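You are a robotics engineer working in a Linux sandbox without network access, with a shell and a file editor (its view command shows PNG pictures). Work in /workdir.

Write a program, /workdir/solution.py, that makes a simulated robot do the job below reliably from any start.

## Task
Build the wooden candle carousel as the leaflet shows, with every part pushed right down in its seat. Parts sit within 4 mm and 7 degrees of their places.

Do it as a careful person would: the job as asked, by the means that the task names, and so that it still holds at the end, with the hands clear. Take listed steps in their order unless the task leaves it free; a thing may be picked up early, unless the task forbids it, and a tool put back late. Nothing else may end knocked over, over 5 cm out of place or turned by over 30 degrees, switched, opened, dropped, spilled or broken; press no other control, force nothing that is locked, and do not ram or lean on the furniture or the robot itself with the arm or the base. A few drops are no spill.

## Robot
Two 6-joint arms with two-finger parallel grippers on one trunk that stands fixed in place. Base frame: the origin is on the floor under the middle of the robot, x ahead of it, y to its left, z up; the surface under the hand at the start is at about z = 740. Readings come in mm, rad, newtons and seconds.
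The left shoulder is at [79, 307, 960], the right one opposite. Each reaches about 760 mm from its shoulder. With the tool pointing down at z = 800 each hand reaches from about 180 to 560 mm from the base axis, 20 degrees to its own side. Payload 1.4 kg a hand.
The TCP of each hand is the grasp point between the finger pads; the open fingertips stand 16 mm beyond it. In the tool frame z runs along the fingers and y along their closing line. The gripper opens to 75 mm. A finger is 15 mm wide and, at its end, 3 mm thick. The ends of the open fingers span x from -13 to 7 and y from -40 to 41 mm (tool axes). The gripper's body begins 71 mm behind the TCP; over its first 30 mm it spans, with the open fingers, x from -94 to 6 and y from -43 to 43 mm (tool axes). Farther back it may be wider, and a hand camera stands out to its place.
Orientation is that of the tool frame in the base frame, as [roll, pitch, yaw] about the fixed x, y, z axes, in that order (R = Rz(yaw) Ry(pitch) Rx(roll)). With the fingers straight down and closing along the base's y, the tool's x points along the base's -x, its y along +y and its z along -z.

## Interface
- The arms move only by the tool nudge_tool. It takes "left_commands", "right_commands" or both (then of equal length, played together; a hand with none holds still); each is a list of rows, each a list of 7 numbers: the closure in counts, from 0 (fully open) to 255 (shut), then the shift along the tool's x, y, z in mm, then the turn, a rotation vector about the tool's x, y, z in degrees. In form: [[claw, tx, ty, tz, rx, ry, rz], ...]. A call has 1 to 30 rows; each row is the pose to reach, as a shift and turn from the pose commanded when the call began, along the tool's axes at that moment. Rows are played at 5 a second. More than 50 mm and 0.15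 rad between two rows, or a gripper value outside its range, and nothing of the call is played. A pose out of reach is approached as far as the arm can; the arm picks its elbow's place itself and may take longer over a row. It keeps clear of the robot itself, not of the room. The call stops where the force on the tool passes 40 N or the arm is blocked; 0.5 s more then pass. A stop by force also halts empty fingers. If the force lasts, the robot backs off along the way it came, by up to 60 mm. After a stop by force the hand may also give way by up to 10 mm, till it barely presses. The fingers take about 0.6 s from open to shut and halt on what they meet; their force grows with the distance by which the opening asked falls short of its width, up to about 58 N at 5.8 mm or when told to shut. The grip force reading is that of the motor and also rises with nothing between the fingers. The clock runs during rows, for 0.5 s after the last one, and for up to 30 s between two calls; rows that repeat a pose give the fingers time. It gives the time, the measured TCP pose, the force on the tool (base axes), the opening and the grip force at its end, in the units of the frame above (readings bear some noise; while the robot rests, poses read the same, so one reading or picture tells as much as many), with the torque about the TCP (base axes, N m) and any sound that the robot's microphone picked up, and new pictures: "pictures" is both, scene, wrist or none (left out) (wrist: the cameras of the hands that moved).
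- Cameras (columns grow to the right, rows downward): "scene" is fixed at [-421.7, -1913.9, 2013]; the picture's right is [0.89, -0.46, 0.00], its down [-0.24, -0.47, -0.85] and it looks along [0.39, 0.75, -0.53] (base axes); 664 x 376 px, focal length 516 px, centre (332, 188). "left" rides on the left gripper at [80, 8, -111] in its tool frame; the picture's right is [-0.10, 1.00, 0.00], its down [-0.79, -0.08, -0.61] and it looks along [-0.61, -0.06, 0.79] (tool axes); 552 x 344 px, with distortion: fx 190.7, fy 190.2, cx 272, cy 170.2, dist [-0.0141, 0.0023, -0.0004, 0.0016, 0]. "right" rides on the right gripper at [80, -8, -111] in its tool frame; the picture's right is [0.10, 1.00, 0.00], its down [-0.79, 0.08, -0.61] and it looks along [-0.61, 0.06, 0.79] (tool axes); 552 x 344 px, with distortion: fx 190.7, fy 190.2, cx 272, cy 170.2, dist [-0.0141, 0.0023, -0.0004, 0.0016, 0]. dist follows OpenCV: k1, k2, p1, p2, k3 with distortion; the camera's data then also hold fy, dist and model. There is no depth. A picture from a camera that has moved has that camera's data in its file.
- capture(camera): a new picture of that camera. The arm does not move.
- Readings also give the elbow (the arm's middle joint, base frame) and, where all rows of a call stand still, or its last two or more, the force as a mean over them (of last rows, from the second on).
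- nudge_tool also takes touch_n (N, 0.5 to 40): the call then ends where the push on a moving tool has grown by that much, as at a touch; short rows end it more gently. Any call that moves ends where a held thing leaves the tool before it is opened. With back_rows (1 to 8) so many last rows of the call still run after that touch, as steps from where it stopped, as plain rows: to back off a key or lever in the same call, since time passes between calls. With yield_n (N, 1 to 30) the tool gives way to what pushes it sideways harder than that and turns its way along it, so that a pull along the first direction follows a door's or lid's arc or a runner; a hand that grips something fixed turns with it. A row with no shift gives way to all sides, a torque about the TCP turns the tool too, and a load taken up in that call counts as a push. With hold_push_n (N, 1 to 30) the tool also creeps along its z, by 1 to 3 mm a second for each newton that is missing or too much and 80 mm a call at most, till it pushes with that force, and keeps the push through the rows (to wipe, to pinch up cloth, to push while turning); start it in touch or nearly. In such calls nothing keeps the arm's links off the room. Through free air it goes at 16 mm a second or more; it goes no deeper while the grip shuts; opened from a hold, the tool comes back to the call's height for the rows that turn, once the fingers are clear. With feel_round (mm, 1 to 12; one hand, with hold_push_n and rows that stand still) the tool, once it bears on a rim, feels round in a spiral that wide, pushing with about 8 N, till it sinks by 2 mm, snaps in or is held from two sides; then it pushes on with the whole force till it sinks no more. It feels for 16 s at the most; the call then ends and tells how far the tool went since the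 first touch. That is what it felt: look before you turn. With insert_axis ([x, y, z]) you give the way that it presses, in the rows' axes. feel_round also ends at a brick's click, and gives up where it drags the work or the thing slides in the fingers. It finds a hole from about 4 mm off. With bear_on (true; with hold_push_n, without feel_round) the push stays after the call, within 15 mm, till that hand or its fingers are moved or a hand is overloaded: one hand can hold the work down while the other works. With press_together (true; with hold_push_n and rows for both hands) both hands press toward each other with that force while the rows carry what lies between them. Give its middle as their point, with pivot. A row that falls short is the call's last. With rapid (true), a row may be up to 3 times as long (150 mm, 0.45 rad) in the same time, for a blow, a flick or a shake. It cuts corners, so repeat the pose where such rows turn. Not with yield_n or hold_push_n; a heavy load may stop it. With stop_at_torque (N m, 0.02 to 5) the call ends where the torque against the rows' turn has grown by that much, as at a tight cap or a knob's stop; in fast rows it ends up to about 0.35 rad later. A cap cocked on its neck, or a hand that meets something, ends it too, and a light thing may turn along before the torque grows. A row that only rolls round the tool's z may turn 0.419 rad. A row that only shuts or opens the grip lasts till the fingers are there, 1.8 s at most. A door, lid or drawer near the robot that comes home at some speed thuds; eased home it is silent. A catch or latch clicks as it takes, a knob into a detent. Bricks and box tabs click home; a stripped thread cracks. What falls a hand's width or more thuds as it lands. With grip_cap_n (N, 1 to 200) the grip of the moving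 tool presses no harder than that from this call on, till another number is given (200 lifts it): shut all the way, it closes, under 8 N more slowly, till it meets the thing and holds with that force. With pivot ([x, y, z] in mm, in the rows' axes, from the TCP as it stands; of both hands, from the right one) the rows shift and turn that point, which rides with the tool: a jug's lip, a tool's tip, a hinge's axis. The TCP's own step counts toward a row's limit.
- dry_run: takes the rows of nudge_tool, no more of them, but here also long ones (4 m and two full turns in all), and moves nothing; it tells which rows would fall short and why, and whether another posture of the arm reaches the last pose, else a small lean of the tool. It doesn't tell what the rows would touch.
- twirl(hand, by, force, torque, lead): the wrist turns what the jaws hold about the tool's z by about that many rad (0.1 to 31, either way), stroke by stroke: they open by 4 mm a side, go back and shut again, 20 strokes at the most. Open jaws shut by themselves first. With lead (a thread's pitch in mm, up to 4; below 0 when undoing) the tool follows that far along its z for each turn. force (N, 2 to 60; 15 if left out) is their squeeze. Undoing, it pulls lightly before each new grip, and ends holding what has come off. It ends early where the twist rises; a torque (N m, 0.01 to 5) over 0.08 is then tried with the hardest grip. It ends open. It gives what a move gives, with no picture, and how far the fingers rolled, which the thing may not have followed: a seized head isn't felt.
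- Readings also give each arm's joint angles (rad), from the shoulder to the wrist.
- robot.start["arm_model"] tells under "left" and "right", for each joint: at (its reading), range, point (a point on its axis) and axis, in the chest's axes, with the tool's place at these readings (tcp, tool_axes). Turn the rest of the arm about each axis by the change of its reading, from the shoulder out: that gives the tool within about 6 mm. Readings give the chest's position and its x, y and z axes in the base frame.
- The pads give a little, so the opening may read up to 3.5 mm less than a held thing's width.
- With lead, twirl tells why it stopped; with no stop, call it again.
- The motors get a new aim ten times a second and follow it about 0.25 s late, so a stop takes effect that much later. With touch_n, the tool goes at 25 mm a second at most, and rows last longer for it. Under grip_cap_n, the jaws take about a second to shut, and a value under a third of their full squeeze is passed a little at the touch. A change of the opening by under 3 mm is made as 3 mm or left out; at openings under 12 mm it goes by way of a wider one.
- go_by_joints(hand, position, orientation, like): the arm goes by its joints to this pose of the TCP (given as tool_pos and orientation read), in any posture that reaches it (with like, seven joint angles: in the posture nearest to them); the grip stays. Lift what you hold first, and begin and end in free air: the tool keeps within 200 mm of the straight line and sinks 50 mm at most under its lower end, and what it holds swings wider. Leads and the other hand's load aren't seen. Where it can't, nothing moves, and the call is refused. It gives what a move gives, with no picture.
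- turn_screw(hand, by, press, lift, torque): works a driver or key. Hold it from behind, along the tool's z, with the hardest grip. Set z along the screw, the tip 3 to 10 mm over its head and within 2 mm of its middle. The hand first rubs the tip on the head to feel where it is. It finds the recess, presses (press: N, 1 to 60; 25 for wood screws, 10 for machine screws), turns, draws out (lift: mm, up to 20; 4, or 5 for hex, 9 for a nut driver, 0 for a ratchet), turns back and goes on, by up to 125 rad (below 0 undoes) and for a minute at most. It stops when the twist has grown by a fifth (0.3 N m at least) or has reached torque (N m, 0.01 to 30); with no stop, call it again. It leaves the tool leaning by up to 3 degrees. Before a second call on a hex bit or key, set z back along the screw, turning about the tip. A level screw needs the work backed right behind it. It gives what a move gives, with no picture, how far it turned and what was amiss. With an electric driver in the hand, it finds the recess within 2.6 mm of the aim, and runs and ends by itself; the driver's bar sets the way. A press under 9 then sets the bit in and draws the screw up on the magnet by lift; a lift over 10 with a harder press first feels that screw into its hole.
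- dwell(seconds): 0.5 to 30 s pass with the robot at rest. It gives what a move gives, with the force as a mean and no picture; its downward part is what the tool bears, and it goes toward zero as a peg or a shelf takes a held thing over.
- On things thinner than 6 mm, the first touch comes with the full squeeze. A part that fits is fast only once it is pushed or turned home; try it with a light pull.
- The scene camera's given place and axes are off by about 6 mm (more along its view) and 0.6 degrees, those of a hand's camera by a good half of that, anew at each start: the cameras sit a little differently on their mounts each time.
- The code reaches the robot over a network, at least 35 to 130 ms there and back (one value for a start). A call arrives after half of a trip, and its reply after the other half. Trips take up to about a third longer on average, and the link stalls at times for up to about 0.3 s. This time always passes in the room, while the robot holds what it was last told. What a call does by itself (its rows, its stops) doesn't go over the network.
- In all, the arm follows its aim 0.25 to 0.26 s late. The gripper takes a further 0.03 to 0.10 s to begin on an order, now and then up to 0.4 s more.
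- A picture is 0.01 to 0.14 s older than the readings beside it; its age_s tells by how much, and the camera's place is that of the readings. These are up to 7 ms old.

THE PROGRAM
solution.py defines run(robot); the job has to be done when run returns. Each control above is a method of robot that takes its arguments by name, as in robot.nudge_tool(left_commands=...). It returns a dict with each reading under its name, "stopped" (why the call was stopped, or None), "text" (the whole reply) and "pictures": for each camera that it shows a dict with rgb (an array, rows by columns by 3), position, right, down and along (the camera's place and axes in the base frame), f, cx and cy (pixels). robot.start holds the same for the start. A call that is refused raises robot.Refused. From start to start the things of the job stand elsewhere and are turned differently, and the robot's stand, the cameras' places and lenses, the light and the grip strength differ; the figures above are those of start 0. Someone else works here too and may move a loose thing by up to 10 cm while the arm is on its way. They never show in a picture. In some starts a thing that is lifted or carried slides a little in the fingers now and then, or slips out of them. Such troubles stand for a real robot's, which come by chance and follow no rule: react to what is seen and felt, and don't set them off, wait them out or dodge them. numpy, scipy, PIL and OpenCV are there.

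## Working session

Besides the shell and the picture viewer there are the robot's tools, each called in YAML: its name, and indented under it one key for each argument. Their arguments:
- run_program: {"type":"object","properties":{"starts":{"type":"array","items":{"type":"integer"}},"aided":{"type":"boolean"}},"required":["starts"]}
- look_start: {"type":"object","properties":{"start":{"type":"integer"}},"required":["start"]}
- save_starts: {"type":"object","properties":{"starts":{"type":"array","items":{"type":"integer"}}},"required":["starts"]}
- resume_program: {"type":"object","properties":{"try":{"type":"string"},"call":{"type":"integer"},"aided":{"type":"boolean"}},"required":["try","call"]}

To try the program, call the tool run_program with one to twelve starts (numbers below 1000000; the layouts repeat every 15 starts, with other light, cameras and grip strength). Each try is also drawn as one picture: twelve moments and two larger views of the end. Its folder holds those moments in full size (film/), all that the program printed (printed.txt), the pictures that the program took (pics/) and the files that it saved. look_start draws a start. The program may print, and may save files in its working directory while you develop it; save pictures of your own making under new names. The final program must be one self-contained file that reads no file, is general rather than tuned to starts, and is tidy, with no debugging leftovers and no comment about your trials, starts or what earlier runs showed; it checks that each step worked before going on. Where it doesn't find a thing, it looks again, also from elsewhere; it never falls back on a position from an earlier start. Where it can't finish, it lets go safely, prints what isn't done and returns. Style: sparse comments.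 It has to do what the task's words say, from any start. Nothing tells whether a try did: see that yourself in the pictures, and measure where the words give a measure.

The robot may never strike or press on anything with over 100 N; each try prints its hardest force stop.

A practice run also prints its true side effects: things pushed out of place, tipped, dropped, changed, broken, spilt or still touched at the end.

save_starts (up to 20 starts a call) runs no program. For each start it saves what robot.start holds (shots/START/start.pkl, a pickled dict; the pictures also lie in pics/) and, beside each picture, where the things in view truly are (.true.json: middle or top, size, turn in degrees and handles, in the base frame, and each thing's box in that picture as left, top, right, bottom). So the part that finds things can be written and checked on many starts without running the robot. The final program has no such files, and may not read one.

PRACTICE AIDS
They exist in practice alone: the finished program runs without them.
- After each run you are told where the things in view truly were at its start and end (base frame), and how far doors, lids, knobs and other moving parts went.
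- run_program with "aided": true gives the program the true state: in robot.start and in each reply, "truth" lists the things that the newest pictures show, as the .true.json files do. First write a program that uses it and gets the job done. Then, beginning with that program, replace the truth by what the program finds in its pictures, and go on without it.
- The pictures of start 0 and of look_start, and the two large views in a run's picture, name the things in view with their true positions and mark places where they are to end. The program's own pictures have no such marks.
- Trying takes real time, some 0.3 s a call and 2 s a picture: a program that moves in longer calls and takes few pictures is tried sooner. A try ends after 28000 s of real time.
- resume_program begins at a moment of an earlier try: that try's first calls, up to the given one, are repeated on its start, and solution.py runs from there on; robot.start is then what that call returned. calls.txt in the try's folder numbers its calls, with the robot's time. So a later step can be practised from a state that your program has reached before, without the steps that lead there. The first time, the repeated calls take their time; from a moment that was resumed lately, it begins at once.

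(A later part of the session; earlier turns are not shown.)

```bash
cd /workdir; wc -l src/*.py; cat src/00_head.py src/10_arm.py src/12_motion.py
```

```text
    96 src/00_head.py
   181 src/05_shape.py
   125 src/10_arm.py
   161 src/12_motion.py
    98 src/15_parts.py
   142 src/20_view.py
    99 src/30_calib.py
   133 src/35_fit.py
   154 src/40_world.py
   156 src/45_room.py
   156 src/50_grasps.py
   101 src/55_plan.py
    30 src/60_survey.py
   243 src/62_find.py
   121 src/64_move.py
   201 src/66_look.py
   220 src/70_handle.py
   257 src/75_seat.py
   223 src/80_job.py
  2897 total
"""Builds the candle carousel: spindle, turntable, trees, pillars, candles, crossbar, hub, vanes."""
import collections
import contextlib
import copy
import functools
import itertools

import cv2
import numpy as np
from scipy import ndimage
from scipy.linalg import block_diag
from scipy.spatial import ConvexHull, cKDTree
from scipy.spatial.transform import Rotation

UP = np.array([0.0, 0.0, 1.0])
EX, EY = np.eye(3)[:2]
ORIGIN = np.zeros(3)
DEG = np.pi / 180
TABLE = 740.0
SIDES = ("left", "right")
RANDOM = np.random.default_rng(0)


# ---------------------------------------------------------------- geometry

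def unit(v):
    v = np.asarray(v, float)
    return v / np.maximum(np.linalg.norm(v, axis=-1, keepdims=True), 1e-12)


def norm(v):
    return np.sqrt((np.asarray(v, float) ** 2).sum(-1))


def skew(v):
    m = np.zeros(v.shape[:-1] + (3, 3))
    m[..., 2, 1], m[..., 0, 2], m[..., 1, 0] = v[..., 0], v[..., 1], v[..., 2]
    return m - m.swapaxes(-1, -2)


def rotation(v):
    v = np.asarray(v, float)
    a = np.maximum(norm(v), 1e-12)[..., None, None]
    k = skew(v) / a
    return np.eye(3) + np.sin(a) * k + (1 - np.cos(a)) * (k @ k)


def rotvec(R):
    return Rotation.from_matrix(R.reshape(-1, 3, 3)).as_rotvec().reshape(R.shape[:-1])


def pose(p=(0, 0, 0), R=np.eye(3)):
    p = np.asarray(p, float)
    T = np.zeros(np.broadcast_shapes(p.shape[:-1], R.shape[:-2]) + (4, 4))
    T[..., :3, :3], T[..., :3, 3], T[..., 3, 3] = R, p, 1
    return T


def turn(axis, angle):
    return pose(R=rotation(np.multiply.outer(angle, axis)))


def inv(T):
    Rt = T[..., :3, :3].swapaxes(-1, -2)
    return pose(-(Rt @ T[..., :3, 3:])[..., 0], Rt)


def apply(T, P):
    P = np.asarray(P, float)
    if P.ndim == 1:
        return T[..., :3, :3] @ P + T[..., :3, 3]
    return P @ T[..., :3, :3].swapaxes(-1, -2) + T[..., None, :3, 3]


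def moved(T, twist):
    """T shifted and turned about its own origin, along the outer axes."""
    return pose(T[..., :3, 3] + twist[..., :3], rotation(twist[..., 3:]) @ T[..., :3, :3])


def offset(T, origin):
    return np.concatenate([T[..., :3, 3] - origin[..., :3, 3],
                           rotvec(T[..., :3, :3] @ origin[..., :3, :3].swapaxes(-1, -2))], -1)


def shifted(T, d):
    return pose(d) @ T


def wrap(a):
    return (a + np.pi) % (2 * np.pi) - np.pi


def aimed(heading, tilt):
    """Tool orientation with level jaws, the fingers leaning by tilt toward heading."""
    return turn(UP, heading) @ turn(EY, np.pi - np.asarray(tilt))


# ---------------------------------------------------------------- arm

JOINTS = [0, 1, 3, 4, 5, 6]
# Errors of an arm: joint zeros, sag per N m, play by last motion, play by load, the arm's mounting,
# link lengths, the camera's mounting, its lens, and what is left over in the present posture.
ZERO, SAG, PLAY, LOAD, STAND, LINK, MOUNT, LENS, REST = (
    slice(a, b) for a, b in itertools.pairwise((0, 6, 12, 18, 24, 30, 33, 39, 42, 48)))
ERRORS = 48
ERROR_MEAN = np.zeros(ERRORS)
ERROR_MEAN[SAG] = 0, 7e-4, 4e-4, 5e-3, 6e-3, 5e-3
ERROR_MEAN[PLAY] = 2.7e-3, 6e-4, 1e-4, 1e-4, 1.2e-3, 8e-4
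ERROR_MEAN[LOAD] = 0, 5e-4, 0, 1e-3, 1e-3, 1e-3
ERROR_SPREAD = np.r_[0.015, 0.012, 0.012, 0.04, 0.04, 0.04, 1e-6, 2e-4, 5e-4, 2e-3, 3e-3, 2e-3, [4e-4] * 6,
                     1e-6, 1e-3, 1e-6, [1e-3] * 3, 4, 4, 4, 0.012, 0.012, 1e-6, [2e-3] * 3,
                     [2.5] * 3, [0.004] * 3, 0.006, 0.6, 0.6, [0.3] * 3, [1.2e-3] * 3]


class Chain:
    """Kinematics of one arm, with the errors between its motors and its hand."""

    def __init__(self, start, side):
        model, chest = start["arm_model"][side], np.array(start["chest position"])
        self.side, self.sign = side, 1 if side == "left" else -1
        self.at = np.array(model["at"])[JOINTS]
        self.low, self.high = np.array(model["range"])[JOINTS].T
        self.points = np.array(model["point"])[JOINTS] + chest
        self.axes = unit(np.array(model["axis"])[JOINTS])
        self.tool = pose(np.array(model["tcp"]) + chest,
                         Rotation.from_matrix(np.array(model["tool_axes"]).T).as_matrix())
        roll = self.tool[:3, 2]
        wrist = self.points[5] + roll * ((self.points[4] - self.points[5]) @ roll)
        self.wrist = apply(inv(self.tool), wrist)
        self.reach0 = norm((self.points[1] - self.points[0])[:2])
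        self.links = norm(np.diff([*self.points[1:4], wrist], axis=0))
        self.plain0 = self.plain_angles(self.tool)[0]
        self.sense = np.sign(np.diag(self.plain_angles(self.fk(self.at + 0.01 * np.eye(6)))[0] - self.plain0))
        along = unit([-0.6095, -0.0600 * self.sign, 0.7906])
        right = unit(np.cross([-0.7868, -0.0770 * self.sign, -0.6123], along))
        self.mount0 = pose([80, 8.2 * self.sign, -111], np.array([right, np.cross(along, right), along]).T)
        self.error, self.cast = ERROR_MEAN.copy(), np.ones(3)

    def frames(self, q):
        q = np.asarray(q, float)
        R = rotation((q - self.at)[..., None] * self.axes)
        steps = pose(self.points - (R @ self.points[..., None])[..., 0], R)
        for j in range(1, 6):
            steps[..., j, :, :] = steps[..., j - 1, :, :] @ steps[..., j, :, :]
        points = (steps[..., :3, :3] @ self.points[..., None])[..., 0] + steps[..., :3, 3]
        axes = (steps[..., :3, :3] @ self.axes[..., None])[..., 0]
        return points, axes, steps[..., 5, :, :] @ self.tool

    def fk(self, q):
        return self.frames(q)[2]

    def jacobian(self, q, point=None):
        points, axes, T = self.frames(q)
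        return np.c_[np.cross(axes, (T[:3, 3] if point is None else point) - points), axes].T

    def plain_angles(self, T):
        w = apply(T, self.wrist) - [*self.points[0, :2], self.points[1, 2]]
        azimuth = np.arctan2(w[..., 1], w[..., 0])
        R = rotation(np.multiply.outer(-azimuth, UP)) @ T[..., :3, :3]
        pitch = np.arctan2(R[..., 0, 2], -R[..., 2, 2])
        a, b, c = self.links
        r = np.hypot(w[..., 0], w[..., 1]) - self.reach0 - c * np.sin(pitch)
        z = w[..., 2] + c * np.cos(pitch)
        bend = (r * r + z * z - a * a - b * b) / (2 * a * b)
        elbow = np.arccos(np.clip(bend, -1, 1))
        upper = np.arctan2(z, r) + np.arctan2(b * np.sin(elbow), a + b * np.cos(elbow))
        angles = [azimuth, upper, elbow, pitch - upper + elbow, np.arcsin(np.clip(R[..., 1, 2], -1, 1)),
                  np.arctan2(R[..., 1, 0], R[..., 1, 1])]
        return np.stack(angles, -1), bend

    def ik(self, T):
        """Joint angles, and the least room (rad) that they leave to a limit; below 0 is out of reach."""
        angles, bend = self.plain_angles(T)
        q = self.at + self.sense * (angles - self.plain0)
        room = np.minimum(q - self.low, self.high - q).min(-1)
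        return q, np.minimum(room, np.where(bend < 1, 0.5 * (angles[..., 2] - 0.2), 0.9 - bend))

    def weight_torque(self, q):
        P, axes, T = self.frames(q)
        masses = [(P[..., 1, :] + P[..., 2, :]) / 2, (P[..., 2, :] + P[..., 3, :]) / 2,
                  (P[..., 3, :] + P[..., 4, :]) / 2, P[..., 5, :], apply(T, [-35.0, 0, -100])]
        torque = 0
        for k, (centre, kg) in enumerate(zip(masses, (1.3, 1.0, 0.45, 0.4, 0.8))):
            moment = (np.cross(centre[..., None, :] - P, -UP) * axes).sum(-1)
            torque = torque + 9.81e-3 * kg * moment * (np.arange(6) <= k + 1)
        return torque

    def hand(self, q, play=0, error=None, load=0):
        """Where the tool truly is at these motor angles."""
        e = self.error if error is None else error
        torque = self.weight_torque(q) + load
        P, _, T = self.frames(q + e[..., ZERO] + e[..., SAG] * torque + e[..., PLAY] * play
                              + e[..., LOAD] * np.tanh(torque / 0.1))
        T = shifted(T, (np.diff(P[..., 1:5, :], axis=-2) * e[..., LINK, None]).sum(-2))
        stand = pose(self.points[0])
        return moved(moved(stand, e[..., STAND]) @ inv(stand) @ T, e[..., REST])

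    def mount(self, error=None):
        return moved(self.mount0, (self.error if error is None else error)[..., MOUNT])

    def solve(self, T, rounds=1):
        """Motor angles that truly bring the tool to T, and their room."""
        q, room = self.ik(T)
        for _ in range(rounds):
            q, room = self.ik(T @ inv(self.hand(q)) @ self.fk(q))
        return q, room

    def error_jacobian(self, q, play, camera):
        e = self.error + np.r_[np.zeros((1, ERRORS)), 1e-5 * np.eye(ERRORS)]
        T = self.hand(q, play, e) @ (self.mount(e) if camera else np.eye(4))
        return offset(T[1:], T[0]).T / 1e-5

    def motor_angles(self, reading):
        """Joint readings, refined by the finer reading of the tool's place."""
        q = np.array(reading[self.side + "_joint angles"])[JOINTS]
        T = pose(reading[self.side + "_tool_pos"],
                 Rotation.from_euler("xyz", reading[self.side + "_orientation"]).as_matrix())
        w = np.r_[[1 / 0.08] * 3, [1 / 4e-4] * 3]
        J = self.jacobian(q) * w[:, None]
        return q + np.linalg.solve(J.T @ J + np.eye(6) / 4e-4 ** 2, J.T @ (w * offset(T, self.fk(q))))


# The joints are springs with friction: N mm per rad, and how far they trail their aim.
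STIFFNESS = np.array([80, 80, 80, 10, 10, 10]) * 1e3
DRAG = np.array([4.2, 14.5, 8, 10, 6.5, 6.5]) * 1e-3
STEP_SPREAD = np.array([1.5, 3.5, 3.5, 3.3, 2.3, 3]) * 1e-3
OPEN = 75.0


class Stopped(Exception):
    pass


class Arm(Chain):
    """Moves one arm by its joints."""

    def __init__(self, robot, side):
        super().__init__(robot.start, side)
        self.robot, self.other, self.claw = robot, None, 0
        self.q = self.aim = self.motor_angles(robot.start)
        self.play, self.bias, self.load = np.zeros(6), np.zeros(6), np.zeros(6)
        self.read(robot.start)

    @property
    def place(self):
        return self.hand(self.q, self.play, load=self.load)

    def read(self, reply):
        q = self.motor_angles(reply)
        if abs(q - self.q).max() > 8e-4:
            lag = q - self.aim - self.bias
            self.q, self.play = q, np.tanh(lag / 0.002)
            self.load = (lag - np.clip(lag, -1.5 * DRAG, 1.5 * DRAG)) * STIFFNESS / 1000
        self.opening, self.reply = reply[self.side + "_grip_width"], reply

    def send(self, aims, claws=None, **options):
        claws = np.broadcast_to(self.claw if claws is None else claws, len(aims))
        steps = [self.path(pair, 44) for pair in itertools.pairwise([self.aim, *aims])]
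        aims, claws = np.concatenate(steps), np.repeat(claws, [len(s) for s in steps])
        for k in range(0, len(aims), 30):
            T = inv(self.fk(self.aim)) @ self.fk(aims[k:k + 30])
            rows = np.c_[claws[k:k + 30], T[:, :3, 3], rotvec(T[:, :3, :3]) / DEG]
            try:
                reply = self.robot.nudge_tool(**{self.side + "_commands": rows.tolist()}, **options)
            except self.robot.Refused as refusal:
                raise Stopped(str(refusal)) from refusal
            self.aim, self.claw = aims[k:k + 30][-1], claws[k:k + 30][-1]
            self.read(reply)
            self.other.read(reply)
            if reply["stopped"]:
                self.aim = self.q
                raise Stopped(reply["stopped"])

    def lead(self, Q):
        """Aims that make the joints follow Q in spite of their friction."""
        at, sense, aims = self.q, np.zeros(6), []
        for q in Q:
            go = abs(q - at) > 1.5e-3
            at, sense = np.where(go, q, at), np.where(go, np.sign(q - at), sense)
            aims.append(q + sense * DRAG - self.bias)
        return np.array(aims), sense

    def follow(self, Q, push=None, claws=None, **options):
        """Goes along motor angles, a row each. push is the force (N) on a point that each row adds."""
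        aims, sense = self.lead(Q)
        if push is not None:
            extra = np.array([self.jacobian(q, p)[:3].T @ f / STIFFNESS for q, p, f in zip(Q, *push)])
            aims = aims + extra * next((s for s in (1, 0.8, 0.6, 0.4, 0.2) if self.allows(aims + s * extra)), 0)
        self.send(aims, claws, **options)
        return sense

    def allows(self, Q):
        T = self.fk(Q)
        return self.ik(T)[1].min() > 0.003 and CHEST.distance(apply(T, BODY_TIPS)).min() > 2

    def path(self, corners, step):
        """Rows through these motor angles."""
        rows = []
        for a, b in itertools.pairwise(corners):
            T = self.fk(np.linspace(a, b, 21))
            d = offset(T[1:], T[:-1])
            count = int(20 * max(norm(d[:, :3]).max() / step, norm(d[:, 3:]).max() / min(0.13, step / 300))) + 1
            rows += list(np.linspace(a, b, count + 1)[1:])
        return rows

    def line(self, T, step):
        """Motor angles along the straight way to T."""
        start = self.place
        d = offset(T, start)
        count = int(max(norm(d[:3]) / step, norm(d[3:]) / min(0.1, step / 100))) + 1
        Q, slack = self.solve(moved(start, np.linspace(0, 1, count + 1)[1:, None] * d), 2)
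        if slack.min() < -0.01:
            raise Stopped("out of reach")
        return list(Q)

    def move(self, Q, **options):
        """Goes through free air, and learns from where it ends how the joints lie off their aims."""
        start = self.q
        sense = self.follow([*Q, Q[-1]], **options)
        if abs(self.q - Q[-1]).max() > 0.1:
            raise Stopped("the arm fell short")
        sure = (abs(Q[-1] - start) > 0.02) & (sense == np.sign(Q[-1] - start))
        self.bias = self.bias + 0.25 * sure * np.clip(self.q - Q[-1], -0.01, 0.01)

    def step(self, change):
        """Moves some joints a little, while friction holds the others."""
        self.send([self.q + change + np.sign(change) * DRAG - self.bias] * 2)

    def home_in(self, point, target, height, tolerance):
        """Brings a point of the tool to where the shoulder alone would lower it, by about height, onto target."""
        for _ in range(9):
            p = apply(self.place, point)
            J = self.jacobian(self.q, p)[:3]
            level = (J - np.outer(J[:, 1], J[2] / J[2, 1]))[:2].T
            levers = norm(level) + 1e-6
            pairs = [list(pair) for pair in itertools.combinations((0, 2, 3, 4), 2)]
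            joints = [1] + min(pairs, key=lambda k: (STEP_SPREAD[k] * levers[k] + 40 / levers[k]).sum()
                               / (abs(np.linalg.det(unit(level[k]))) + 1e-6))
            change = np.zeros(6)
            change[joints] = np.linalg.solve(J[:, joints], target - p)
            miss, sink = change * levers, -change[1] * J[2, 1]
            change[abs(miss) < tolerance] = 0
            if abs(sink - height) > 1.2 + 0.3 * height:
                change[1] = (height - sink) / J[2, 1]
            if not change.any():
                break
            self.step(change)
        #D note("    home_in", _, miss, sink)

    def lower(self, point, height, rows):
        """Brings a point of the tool to this height by the shoulder alone, so that friction holds the other joints."""
        p = apply(self.place, point)
        change = (height - p[2]) / self.jacobian(self.q, p)[2, 1]
        self.send(self.q - self.bias + np.outer(np.r_[np.arange(rows) + 1, rows] / rows * change + np.sign(change) * DRAG[1], np.eye(6)[1]))

    def feel_down(self, point, heights):
        """Lowers a point of the tool to these heights until the other joints give way. Tells whether they have."""
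        start = self.q
        for height in heights:
            self.lower(point, height, 2)
            if norm(self.jacobian(self.q, apply(self.place, point))[:3] @ ((self.q - start) * [1, 0, 1, 1, 1, 1])) > 0.3:
                return True
        return False

    def relax(self):
        self.send([self.q - self.bias] * 2)

    def sync(self):
        """Makes the robot's aim the pose that the arm is in."""
        q, T = self.q, self.fk(self.q)
        with contextlib.suppress(self.robot.Refused):
            self.read(self.robot.go_by_joints(hand=self.side, position=T[:3, 3].tolist(),
                                              orientation=Rotation.from_matrix(T[:3, :3]).as_euler("xyz").tolist()))
            self.aim = q

    def grip(self, opening, force=None, rows=1):
        claw = 255 * (1 - np.clip(opening, 0, OPEN) / OPEN)
        self.send([self.aim] * rows, claw, **({} if force is None else {"grip_cap_n": force}))

    def view(self):
        picture = self.robot.capture(camera=self.side)["pictures"][self.side]
        return View(picture, self, self.q, self.play, self.opening)
```

```bash
cd /workdir; cat src/05_shape.py src/15_parts.py src/20_view.py
```

```text
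# ---------------------------------------------------------------- shapes

WOOD, RED, GREEN, WHITE, BLACK = range(5)
FAR = 30.0


def ring(radius, spacing):
    a = np.linspace(0, 2 * np.pi, max(int(2 * np.pi * radius / spacing), 8), endpoint=False)
    return np.c_[np.cos(a), np.sin(a), 0 * a]


def between(a, b, spacing):
    n = int(norm(np.subtract(b, a)) / spacing) + 1
    return np.add(a, np.outer((np.arange(n) + 0.5) / n, np.subtract(b, a)))


def table_of(*columns):
    n = max(len(c) for c in columns if np.ndim(c) == 2)
    return np.hstack([np.broadcast_to(c, (n, np.shape(c)[-1] if np.ndim(c) else 1)) for c in columns])


class Round:
    """A convex turned solid, given by its (radius, height) pairs from below.

    Rows of edges: place, direction, the two faces' normals, colour, is it a hole's rim.
    Rows of flanks: place on the axis, radius, normal (outward, upward), colour.
    """

    def __init__(self, profile, colour=WOOD, at=(0, 0)):
        outline = np.array([(0, profile[0][1]), *profile, (0, profile[-1][1])], float)
        normals = unit(np.diff(outline, axis=0)[:, ::-1] * [1, -1])
        at, widest = np.array([*at, 0.0]), outline[:, 0].max()
        spacing, around = 1.5 + widest / 30, ring(1, 2 * np.arccos(widest / (widest + 0.2)))
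        self.planes, self.edges, self.flanks, self.surface = [], [], [], []
        for k, (a, b) in enumerate(itertools.pairwise(outline)):
            n, before = normals[k], normals[k - 1]
            sides = (around if abs(n[0]) > 1e-6 else around[:1]) * n[0] + UP * n[1]
            self.planes.append(table_of(sides, -(sides @ at + n @ a)[:, None]))
            self.surface += [at + ring(r, 3) * r + UP * z for r, z in between(a, b, 3)]
            if k:
                out = ring(a[0], spacing)
                self.edges.append(table_of(at + out * a[0] + UP * a[1], np.cross(UP, out),
                                           out * before[0] + UP * before[1], out * n[0] + UP * n[1], colour, 0))
            if abs(n[0]) > 1e-6:
                r, z = between(a, b, spacing).T
                self.flanks.append(table_of(at + np.outer(z, UP), r[:, None], n, colour))
        self.corners = np.concatenate([at + around * r + UP * z for r, z in profile])


class Block:
    """The convex hull of some corners."""

    def __init__(self, corners, colour=WOOD):
        self.corners = np.array(corners, float)
        hull = ConvexHull(self.corners)
        self.planes, self.edges, self.flanks, self.surface = [np.unique(hull.equations.round(4), axis=0)], [], [], []
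        for f, (corner, normal) in enumerate(zip(self.corners[hull.simplices], hull.equations[:, :3])):
            for k, g in enumerate(hull.neighbors[f]):
                a, b, other = corner[k - 1], corner[k - 2], hull.equations[g, :3]
                if g > f and normal @ other < 0.999:
                    self.edges.append(table_of(between(a, b, 1.5 + norm(b - a) / 80), unit(b - a), normal, other, colour, 0))
                    self.surface.append(between(a, b, 3))
            self.surface += [between(corner[0] + t * (corner[1] - corner[0]), corner[0] + t * (corner[2] - corner[0]), 4)
                             for t in between([0], [1], 4 / norm(corner - corner[0]).max())[:, 0]]


def box(x, y, z, colour=WOOD):
    return Block(list(itertools.product(x, y, z)), colour)


def round_hole(centre, radius, colour=WOOD):
    out = ring(radius, 1.2)
    return table_of(centre + out * radius, np.cross(UP, out), UP, -out, colour, 1)


def square_hole(seat, width, colour=WOOD):
    sides = [(seat @ turn(UP, k * np.pi / 2))[:3, :3].T for k in range(4)]
    return np.concatenate([table_of(seat[:3, 3] + between(x - y, x + y, 2.4 / width) * width / 2, y, UP, -x, colour, 1)
                           for x, y, _ in sides])


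def thinned(P, spacing):
    cells = np.floor(P / spacing).astype(np.int64) @ [1, 1 << 20, 1 << 40]
    return P[np.unique(cells, return_index=True)[1]]


class Shape:
    """A union of convex solids, with the rims of its holes."""

    def __init__(self, solids, holes=()):
        self.solids = [np.concatenate(s.planes).astype(np.float32) for s in solids]
        self.hulls = [s.corners for s in solids]
        self.corners = np.concatenate(self.hulls)
        self.middle = (self.corners.min(0) + self.corners.max(0)) / 2
        self.radius = norm(self.corners - self.middle).max()
        self.flanks = np.concatenate([np.zeros((0, 7))] + [f for s in solids for f in s.flanks])
        edges = np.concatenate([e for s in solids for e in s.edges] + list(holes))
        self.edges = edges[self.distance(edges[:, :3]) > -0.4]
        surface = np.concatenate([p for s in solids for p in s.surface] + [self.corners])
        self.surface = thinned(surface[self.distance(surface) > -0.4], 2.5)

    def distance(self, P):
        """How far P lies outside, at the least."""
        flat = np.ascontiguousarray(P.reshape(-1, 3).T, np.float32)
        return np.min([(s[:, :3] @ flat + s[:, 3:]).max(0) for s in self.solids], 0).reshape(P.shape[:-1])

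    def field(self):
        cell = max(1.0, self.radius / 50)
        low = self.corners.min(0) - FAR
        axes = [np.arange(a, b + cell, cell) for a, b in zip(low, self.corners.max(0) + FAR)]
        slices = [self.distance(np.stack(np.meshgrid(x, *axes[1:], indexing="ij"), -1)[0]) for x in axes[0]]
        return low.astype(np.float32), cell, np.minimum(slices, FAR).astype(np.float16)

    def gap(self, P):
        """The same from a table, and no farther than FAR."""
        low, cell, values = self.field
        k = ((P - low) * np.float32(1 / cell) + np.float32(0.5)).astype(np.int32)
        return values.ravel()[np.ravel_multi_index(np.moveaxis(k, -1, 0), values.shape, mode="clip")]

    def hides(self, eye, P, margin=-0.4):
        """Whether the shape, grown by margin, lies between the eye and P."""
        hidden = np.zeros(len(P), bool)
        d = P - eye
        t = np.clip(d @ (self.middle - eye) / (d * d).sum(1), 0, 1)
        near = np.nonzero(norm(eye + d * t[:, None] - self.middle) < self.radius + margin + 1)[0]
        d = np.ascontiguousarray(d[near].T, np.float32)
        for s in self.solids if len(near) else ():
            slope = s[:, :3] @ d
            cross = (margin - s[:, 3] - s[:, :3] @ eye).astype(np.float32)[:, None] / np.where(slope == 0, 1e-9, slope)
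            hidden[near] |= np.where(slope < 0, cross, 0).max(0, initial=0) < np.where(slope >= 0, cross, 1).min(0, initial=1)
        return hidden

    def outline(self, eye):
        """Edges as seen from eye: place, direction, outward, colour, kind (0 outline, 1 hole's rim, 2 crease)."""
        e = self.edges
        first, second = (((eye - e[:, :3]) * e[:, k:k + 3]).sum(1) > 0 for k in (6, 9))
        rim = e[:, 13] > 0
        crease = first & second & ~rim & ((e[:, 6:9] * e[:, 9:12]).sum(1) < 0.6)
        keep = np.where(rim, first, (first != second) | crease)
        rows = [np.c_[e[:, :6], np.where(rim[:, None], e[:, 9:12], e[:, 6:9] + e[:, 9:12]), e[:, 12], rim + 2 * crease][keep]]
        f = self.flanks
        to_eye = eye - f[:, :3]
        cosine = (f[:, 3] - f[:, 5] / f[:, 4] * to_eye[:, 2]) / np.maximum(norm(to_eye[:, :2]), 1e-6)
        f, to_eye, cosine = (a[abs(cosine) < 0.98] for a in (f, to_eye, cosine))
        for side in (-1, 1):
            a = np.arctan2(to_eye[:, 1], to_eye[:, 0]) + side * np.arccos(cosine)
            out = np.c_[np.cos(a), np.sin(a), 0 * a]
            rows.append(np.c_[f[:, :3] + out * f[:, 3:4], UP * f[:, 4:5] - out * f[:, 5:6],
                              out * f[:, 4:5] + UP * f[:, 5:6], f[:, 6], 0 * a])
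        return np.concatenate(rows)


def wedge(*sections):
    """A piece of the finger: sections of (z, least x, thickness), its pad in the plane y = 0."""
    return Block([(x, y, z) for z, back, thick in sections for x in (back, 6.5) for y in (0, thick)], BLACK)


FINGER = Shape([wedge((16, -5, 2.5), (2, -13, 3.5), (-18, -32, 7.5)),
                wedge((-18, -32, 7.5), (-44, -58, 19), (-55, -74, 25), (-71, -74, 25)),
                wedge((-55, -74, 25), (-60, -95, 25), (-71, -95, 25))])
PALM = Shape([box((-95, 6.5), (-43, 43), (-92, -62), BLACK), box((-97, -60), (-25, 25), (-111, -90), BLACK),
              Round([(30, -205), (30, -90)], BLACK, (-45, 0))])
CAMERA = Shape([Block([(x, y, z) for x, z in ((82, -105), (101, -124), (86, -137), (67, -120)) for y in (-22, 22)], BLACK),
                box((-20, 70), (-12, 12), (-129, -119), BLACK)])


def hand_bodies(T, opening):
    """Shapes and places of the two fingers, the palm and the camera."""
    half = pose([0, opening / 2, 0])
    return [(FINGER, T @ half), (FINGER, T @ np.diag([1, -1, 1, 1]) @ half), (PALM, T), (CAMERA, T)]


def hides(bodies, eye, P, margin):
    hidden = np.zeros(len(P), bool)
    for shape, T in bodies:
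        back = inv(T)
        hidden |= shape.hides(apply(back, eye), apply(back, P), margin)
    return hidden

# ---------------------------------------------------------------- the kit

def slab(x, y, height, corner):
    cuts = (0, corner), (0.3 * corner, 0.3 * corner), (corner, 0)
    return Block([(sx * (x - a), sy * (y - b), z) for sx in (-1, 1) for sy in (-1, 1) for a, b in cuts for z in (0, height)])


def spokes(count, radius, z):
    return [turn(UP, 2 * np.pi * k / count) @ pose([radius, 0, z]) for k in range(count)]


def beads(z):
    """The turned ring between two necks of a pillar."""
    return [Round([(9, z - 6), (7, z - 3)]), Round([(7, z - 3), (9, z), (7, z + 3)]), Round([(7, z + 3), (8.7, z + 8)])]


class Part(Shape):
    """A shape of the kit. It looks the same in so many turns about z (0 for a round one)."""

    def __init__(self, name, turns, solids, holes=()):
        super().__init__(solids, holes)
        self.name, self.turns = name, turns


CUPS = [pose([x, y, 30.5]) for x in (-49.5, 49.5) for y in (-58, 58)]
PILLAR_HOLES, TREE_HOLES, VANE_HOLES = spokes(2, 78, 20), spokes(3, 34, 8.5), spokes(6, 21, 14.7)
BOARD_HOLES = [pose([48 * k - 120, -13, 24]) for k in range(6)]
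BLADE = pose([0, 0, 7.35]) @ turn(EX, 30 * DEG)

BASE = Part("base", 2, [Round([(98, 0), (98, 20)]), Round([(8.9, 20), (8.9, 35.5)])]
            + [Round([(10, 20), (10, 30.5)], at=c[:2, 3]) for c in CUPS],
            [round_hole([0, 0, 35.5], 4.2)] + [round_hole(h[:3, 3], 6) for h in PILLAR_HOLES]
            + [round_hole(c[:3, 3], 7.4) for c in CUPS])
SPINDLE = Part("spindle", 0, [Round([(3.9, 0), (3.9, 186), (2.7, 189)]), Round([(8.9, 34.7), (8.9, 38.8)])])
TURNTABLE = Part("turntable", 3, [Round([(50, 8.3), (50, 8.5)], WHITE), Round([(50, 0), (50, 8.3)]), Round([(11.9, 8.5), (11.9, 27)])],
                 [round_hole([0, 0, 27], 4.2)] + [round_hole(h[:3, 3], 3.4, WHITE) for h in TREE_HOLES])
TREE = Part("tree", 0, [Round([(3.15, 0), (3.15, 8)]), Round([(7.7, 8), (7.7, 13)]), Round([(13, 13), (8, 28.5)], GREEN),
                        Round([(10.6, 28.5), (5.4, 43.7)], GREEN), Round([(7.7, 43.7), (1, 62)], GREEN)])
PILLAR = Part("pillar", 0, [Round([(5.6, 0), (5.6, 14)]), Round([(9, 14), (9, 24)]), *beads(30), Round([(8.7, 38), (8.7, 110)]),
                            *beads(116), Round([(8.9, 124), (8.9, 134.4)]), Round([(4.9, 134.4), (4.9, 149), (3.6, 151)])])
CANDLE = Part("candle", 0, [Round([(6.85, 0), (6.85, 62), (2.5, 69)], RED)])
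CROSSBAR = Part("crossbar", 2, [slab(92, 12, 14, 8)],
                [round_hole([x, 0, 14], r) for x, r in ((-78, 5.3), (0, 4.75), (78, 5.3))])
HUB = Part("hub", 6, [Round([(29, 0), (29, 14.7)], RED), Round([(9, 14.7), (9, 23.7), (4.9, 28)]),
                      Round([(4.9, 28), (6.9, 33.4), (3.7, 39)])], [square_hole(h, 8, RED) for h in VANE_HOLES])
VANE = Part("vane", 1, [box((-3.75, 3.75), (-3.75, 3.75), (-14, 0)), box((-3.75, 45.7), (-4.73, 4.73), (0, 12.7)),
                        Block(apply(BLADE, [(x, s * w, z) for x, w in ((30, 8.1), (84.2, 20.2), (90.2, 13.2))
                                            for s in (-1, 1) for z in (-1.5, 1.5)]))])
BOARD = Part("board", 1, [slab(146, 31, 24, 3)], [square_hole(h, 8.5) for h in BOARD_HOLES])
RACK = Part("rack", 1, [slab(126, 52, 24, 3)], [round_hole([x, -30, 24], 3.5) for x in (-52, 0, 52)])
STORED = {SPINDLE: (RACK, [pose([0, y, 4]) for y in (-30, 30)]),
          PILLAR: (RACK, [pose([x, y, 10]) for x in (-52, 52) for y in (-30, 30)]),
          CANDLE: (RACK, [pose([x, y, 4]) for x in (-104, 104) for y in (-30, 30)]),
          VANE: (BOARD, [turn(UP, a) @ h @ pose(UP * 1.7) @ turn(UP, b * DEG)
                         for h in BOARD_HOLES for a in (0, np.pi) for b in (-90, 90)])}
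KIT = {BASE: 1, RACK: 1, BOARD: 1, SPINDLE: 1, PILLAR: 2, CANDLE: 4, TURNTABLE: 1, HUB: 1, TREE: 3, CROSSBAR: 1, VANE: 6}


def resting(part, up, above=0.0):
    """The part on the table, with this one of its directions upward."""
    up = unit(up)
    T = pose(R=rotation(unit(np.cross(up, UP) + 1e-9 * EX) * np.arccos(up[2]))) @ pose(-part.middle)
    return shifted(T, UP * (TABLE + above - apply(T, part.corners)[:, 2].min()))


ON_BLADE, ON_SIDE = np.array([-0.213, -0.489, 0.846]), np.array([0.139, -0.988, 0.069])
LYING = {TREE: (1, 0, -0.14), CANDLE: EX, PILLAR: EX, SPINDLE: (1, 0, 0.035)}
TIPS = {VANE: np.array([0, 0, -14.0])}


class Step:
    """A step of the leaflet: the seats of a part in its holder, how far it travels into them, and the last push (N)."""

    def __init__(self, part, holder, seats, depth, push, guides):
        self.part, self.holder, self.seats, self.depth, self.push, self.guides = part, holder, seats, depth, push, guides
        count = {CROSSBAR: 2, VANE: 1}.get(part, 36)
        self.turns, self.lift = turn(UP, 2 * np.pi * np.arange(count) / count), depth + 16
        more = {TURNTABLE: [UP * 27], CROSSBAR: [(-78, 0, 16.6), (78, 0, 16.6)]}.get(part, [])
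        self.mouths = np.array([TIPS.get(part, ORIGIN) + UP * depth, *more])


def sunk(holes, depth):
    return [hole @ pose(-UP * depth) for hole in holes]


STEPS = [Step(SPINDLE, BASE, [pose(UP * 4.3)], 31.2, 7, [BASE]),
         Step(TURNTABLE, BASE, [pose(UP * 43.2)], 150, 4, [BASE, SPINDLE]),
         Step(TREE, TURNTABLE, sunk(TREE_HOLES, 8), 8, 6, [BASE, TURNTABLE, SPINDLE, TREE]),
         Step(PILLAR, BASE, sunk(PILLAR_HOLES, 14), 14, 8, [BASE]),
         Step(CANDLE, BASE, sunk(CUPS, 10.5), 10.5, 8, [BASE]),
         Step(CROSSBAR, BASE, [pose(UP * 140.4)], 53, 7, [BASE, SPINDLE, PILLAR]),
         Step(HUB, BASE, [pose(UP * 172)], 21.3, 5, [BASE, SPINDLE, CROSSBAR]),
         Step(VANE, HUB, VANE_HOLES, 14, 5, [BASE, HUB, VANE])]
STEP_OF = {step.part: step for step in STEPS}
PEGS = {SPINDLE: (0.15, 1.8, 3), TREE: (0.17, 1.4, 2), PILLAR: (0.15, 2, 3), CANDLE: (0.15, 2, 2.5)}  # lean, lead (mm), push (N)
WHEELS = TURNTABLE, HUB
BUILT = {s.part: (s.holder, [seat @ T for seat in s.seats for T in s.turns[:36 // s.part.turns if s.part in WHEELS else 1]]) for s in STEPS}

# ---------------------------------------------------------------- pictures

BARE = 4


def ramp(x, low, high):
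    return np.clip((x - low) / (high - low), 0, 1)


def sample(image, uv, how=cv2.INTER_LINEAR):
    shape = uv.shape[:-1]
    flat = uv.reshape(-1, 2).astype(np.float32)
    grid = np.resize(flat, (len(flat) // 512 + 1, 512, 2))
    out = cv2.remap(image, grid, None, how, borderMode=cv2.BORDER_REPLICATE)
    return out.reshape((-1,) + image.shape[2:])[:len(flat)].reshape(shape + image.shape[2:])


def edges(rgb, contrast):
    """Strength and doubled direction of the edges, as two numbers a pixel."""
    image = cv2.GaussianBlur(rgb.astype(np.float32), (0, 0), 0.6)
    gx, gy = (cv2.Scharr(image, -1, *d, scale=1 / 32) for d in ((1, 0), (0, 1)))
    xx, yy, xy, light = (cv2.transform(a, np.ones((1, 3))) for a in (gx * gx, gy * gy, gx * gy, image))
    return np.dstack([xx - yy, 2 * xy]) / (xx + yy + (contrast * (light / 3 + 60)) ** 2)[..., None]


class View:
    """A hand camera's picture with the arm's state."""

    def __init__(self, picture, chain, q, play, opening):
        self.chain, self.q, self.play, self.opening = chain, q, play, opening
        self.rgb = np.asarray(picture["rgb"])
        self.lens = np.array([picture["f"], picture.get("fy", picture["f"]), picture["cx"], picture["cy"]])
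        self.dist = np.array(picture.get("dist", np.zeros(5)), float)
        self.rest = chain.error[REST].copy()
        self.other_hand = hand_bodies(chain.other.place, chain.other.opening)
        self.update()

    def update(self):
        e = self.chain.error.copy()
        e[REST] = self.rest
        self.hand = self.chain.hand(self.q, self.play, e)
        self.camera = self.hand @ self.chain.mount()
        self.eye = self.camera[:3, 3]
        self.focal, self.centre = self.lens[:2] * (1 + e[LENS][0]), self.lens[2:] + e[LENS][1:]

    def jacobian(self):
        """The camera's shift, turn and lens by the arm's errors."""
        return np.r_[self.chain.error_jacobian(self.q, self.play, True), np.eye(ERRORS)[LENS]]

    def project(self, P):
        X = (P - self.eye) @ self.camera[:3, :3]
        z = np.maximum(X[..., 2], 1e-3)
        x, y = np.clip(X[..., 0] / z, -9, 9), np.clip(X[..., 1] / z, -9, 9)
        k1, k2, p1, p2 = self.dist[:4]
        r2 = np.minimum(x * x + y * y, 6)
        g = 1 + r2 * (k1 + r2 * k2)
        return np.stack([x * g + 2 * p1 * x * y + p2 * (r2 + 2 * x * x),
                         y * g + 2 * p2 * x * y + p1 * (r2 + 2 * y * y)], -1) * self.focal + self.centre

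    def rays(self, uv):
        flat = ((np.asarray(uv, float) - self.centre) / self.focal).reshape(-1, 1, 2)
        xy = cv2.undistortPoints(flat, np.eye(3), self.dist).reshape(-1, 2)
        return unit(np.c_[xy, np.ones(len(xy))]) @ self.camera[:3, :3].T

    def on_plane(self, uv, z):
        d = self.rays(uv)
        return self.eye + d * ((z - self.eye[2]) / np.minimum(d[:, 2], -0.02))[:, None]

    def inside(self, uv, margin=2):
        size = np.array(self.rgb.shape[1::-1]) - 1
        return ((uv > margin) & (uv < size - margin)).all(-1)

    def slopes(self, P, normal):
        """How the picture of P moves along normal with P, and with the camera's shift, turn and lens."""
        uv = self.project(P)
        g = np.stack([((self.project(P + 0.01 * e) - uv) * normal).sum(-1) / 0.01 for e in np.eye(3)], -1)
        return g, np.c_[-g, np.cross(g, P - self.eye), ((uv - self.centre) * normal).sum(-1), normal]

    def hand_bodies(self):
        return hand_bodies(self.hand, self.opening)[:3] + self.other_hand

    def clear_of_hand(self):
        uv = np.stack(np.meshgrid(np.arange(0, self.rgb.shape[1], 4), np.arange(0, self.rgb.shape[0], 4)), -1)
        hidden = hides(self.hand_bodies(), self.eye, self.eye + 300 * self.rays(uv.reshape(-1, 2)), 3)
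        mask = cv2.resize((~hidden).reshape(uv.shape[:2]).astype(np.uint8), self.rgb.shape[1::-1])
        return cv2.erode(mask, np.ones((11, 11)))

    def covered(self, bodies):
        mask = np.zeros(self.rgb.shape[:2], np.uint8)
        for shape, T in bodies:
            for corners in shape.hulls:
                P = apply(T, corners)
                if ((P - self.eye) @ self.camera[:3, 2]).min() > 20:
                    cv2.fillConvexPoly(mask, cv2.convexHull(self.project(P).round().astype(np.int32)), 1)
        return mask

    def sight(self, P):
        """How well the view shows these points: 0 where it doesn't, more from nearby and from above."""
        uv, d = self.project(P), self.eye - P
        return self.inside(uv, 6) * sample(self.clear_of_hand, uv) * (0.3 + unit(d)[..., 2].clip(0)) * (300 / norm(d)) ** 2

    def colours(self):
        """How much each pixel looks like wood, red, green, white and bare table."""
        image = cv2.GaussianBlur(self.rgb.astype(np.float32), (0, 0), 0.7)
        uv = np.stack(np.meshgrid(np.arange(4, image.shape[1], 8), np.arange(4, image.shape[0], 8)), -1)
        ground, seen = self.on_plane(uv.reshape(-1, 2), TABLE), sample(image, uv)
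        plain = (abs(ground[:, 0] - 430) < 330) & ~hides(self.hand_bodies(), self.eye, ground, 3)
        plain = plain.reshape(uv.shape[:2]) & (np.ptp(seen / self.chain.cast, axis=2) < 0.09 * (seen.mean(2) + 10))
        table = np.clip(np.median(seen[plain], 0), 30, 170) if plain.sum() > 20 else 90 * self.chain.cast
        level = shine = seen.mean(2) / table.mean()
        for limit in (9, 1.35, 1.2, 1.15, 1.15):
            weight = (plain & (level < limit * shine)).astype(np.float32)
            shine = ((cv2.GaussianBlur(level * weight, (0, 0), 5) + 0.01) / (cv2.GaussianBlur(weight, (0, 0), 5) + 0.01))
        r, g, b = np.moveaxis((image + 6) / (table + 6), -1, 0)
        light = (r + g + b) / 3
        red = ramp((r - 2 * g + b) / light, 0.25, 0.6) * ramp((r - g) / light, 0.25, 0.5)
        green = ramp((g - np.maximum(r, b)) / light, 0.06, 0.2)
        bright = ramp(light / cv2.resize(np.clip(shine, 0.9, 1.9), light.shape[::-1]), 1.35, 1.7)
        bright = np.maximum(bright, ramp(image.min(2), 215, 245))
        warm = ramp((r - b) / light, 0.1, 0.26)
        wood = np.maximum(warm * (1 - red) * (1 - green) * ramp((g - b) / light, -0.02, 0.06), bright * 0.8)
        white = bright * (1 - ramp((r - b) / light, 0.2, 0.4))
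        bare = (1 - ramp(np.maximum(abs(r - b), abs(g - (r + b) / 2)) / light, 0.08, 0.22)) * (1 - bright)
        return (np.dstack([wood, red, green, white, bare]) * 255).astype(np.uint8)

    @functools.lru_cache(20)
    def edge_map(self, blur):
        if not blur:
            return edges(self.rgb, 0.1)
        return cv2.GaussianBlur(self.edge_map(0), (0, 0), blur) * np.hypot(1, 0.7 * blur)


def colour_cast(views):
    """The colour of the table in front of the robot, at a brightness of 1."""
    P = np.stack(np.meshgrid(np.arange(220, 660, 20), np.arange(-300, 320, 20), TABLE), -1).reshape(-1, 3)
    seen = np.concatenate([sample(view.rgb, view.project(P))[view.sight(P) > 0] for view in views]) + 1.0
    tints = seen / seen.mean(1, keepdims=True)
    off = norm(tints - np.median(tints, 0))
    return tints[off < np.median(off)].mean(0)
```

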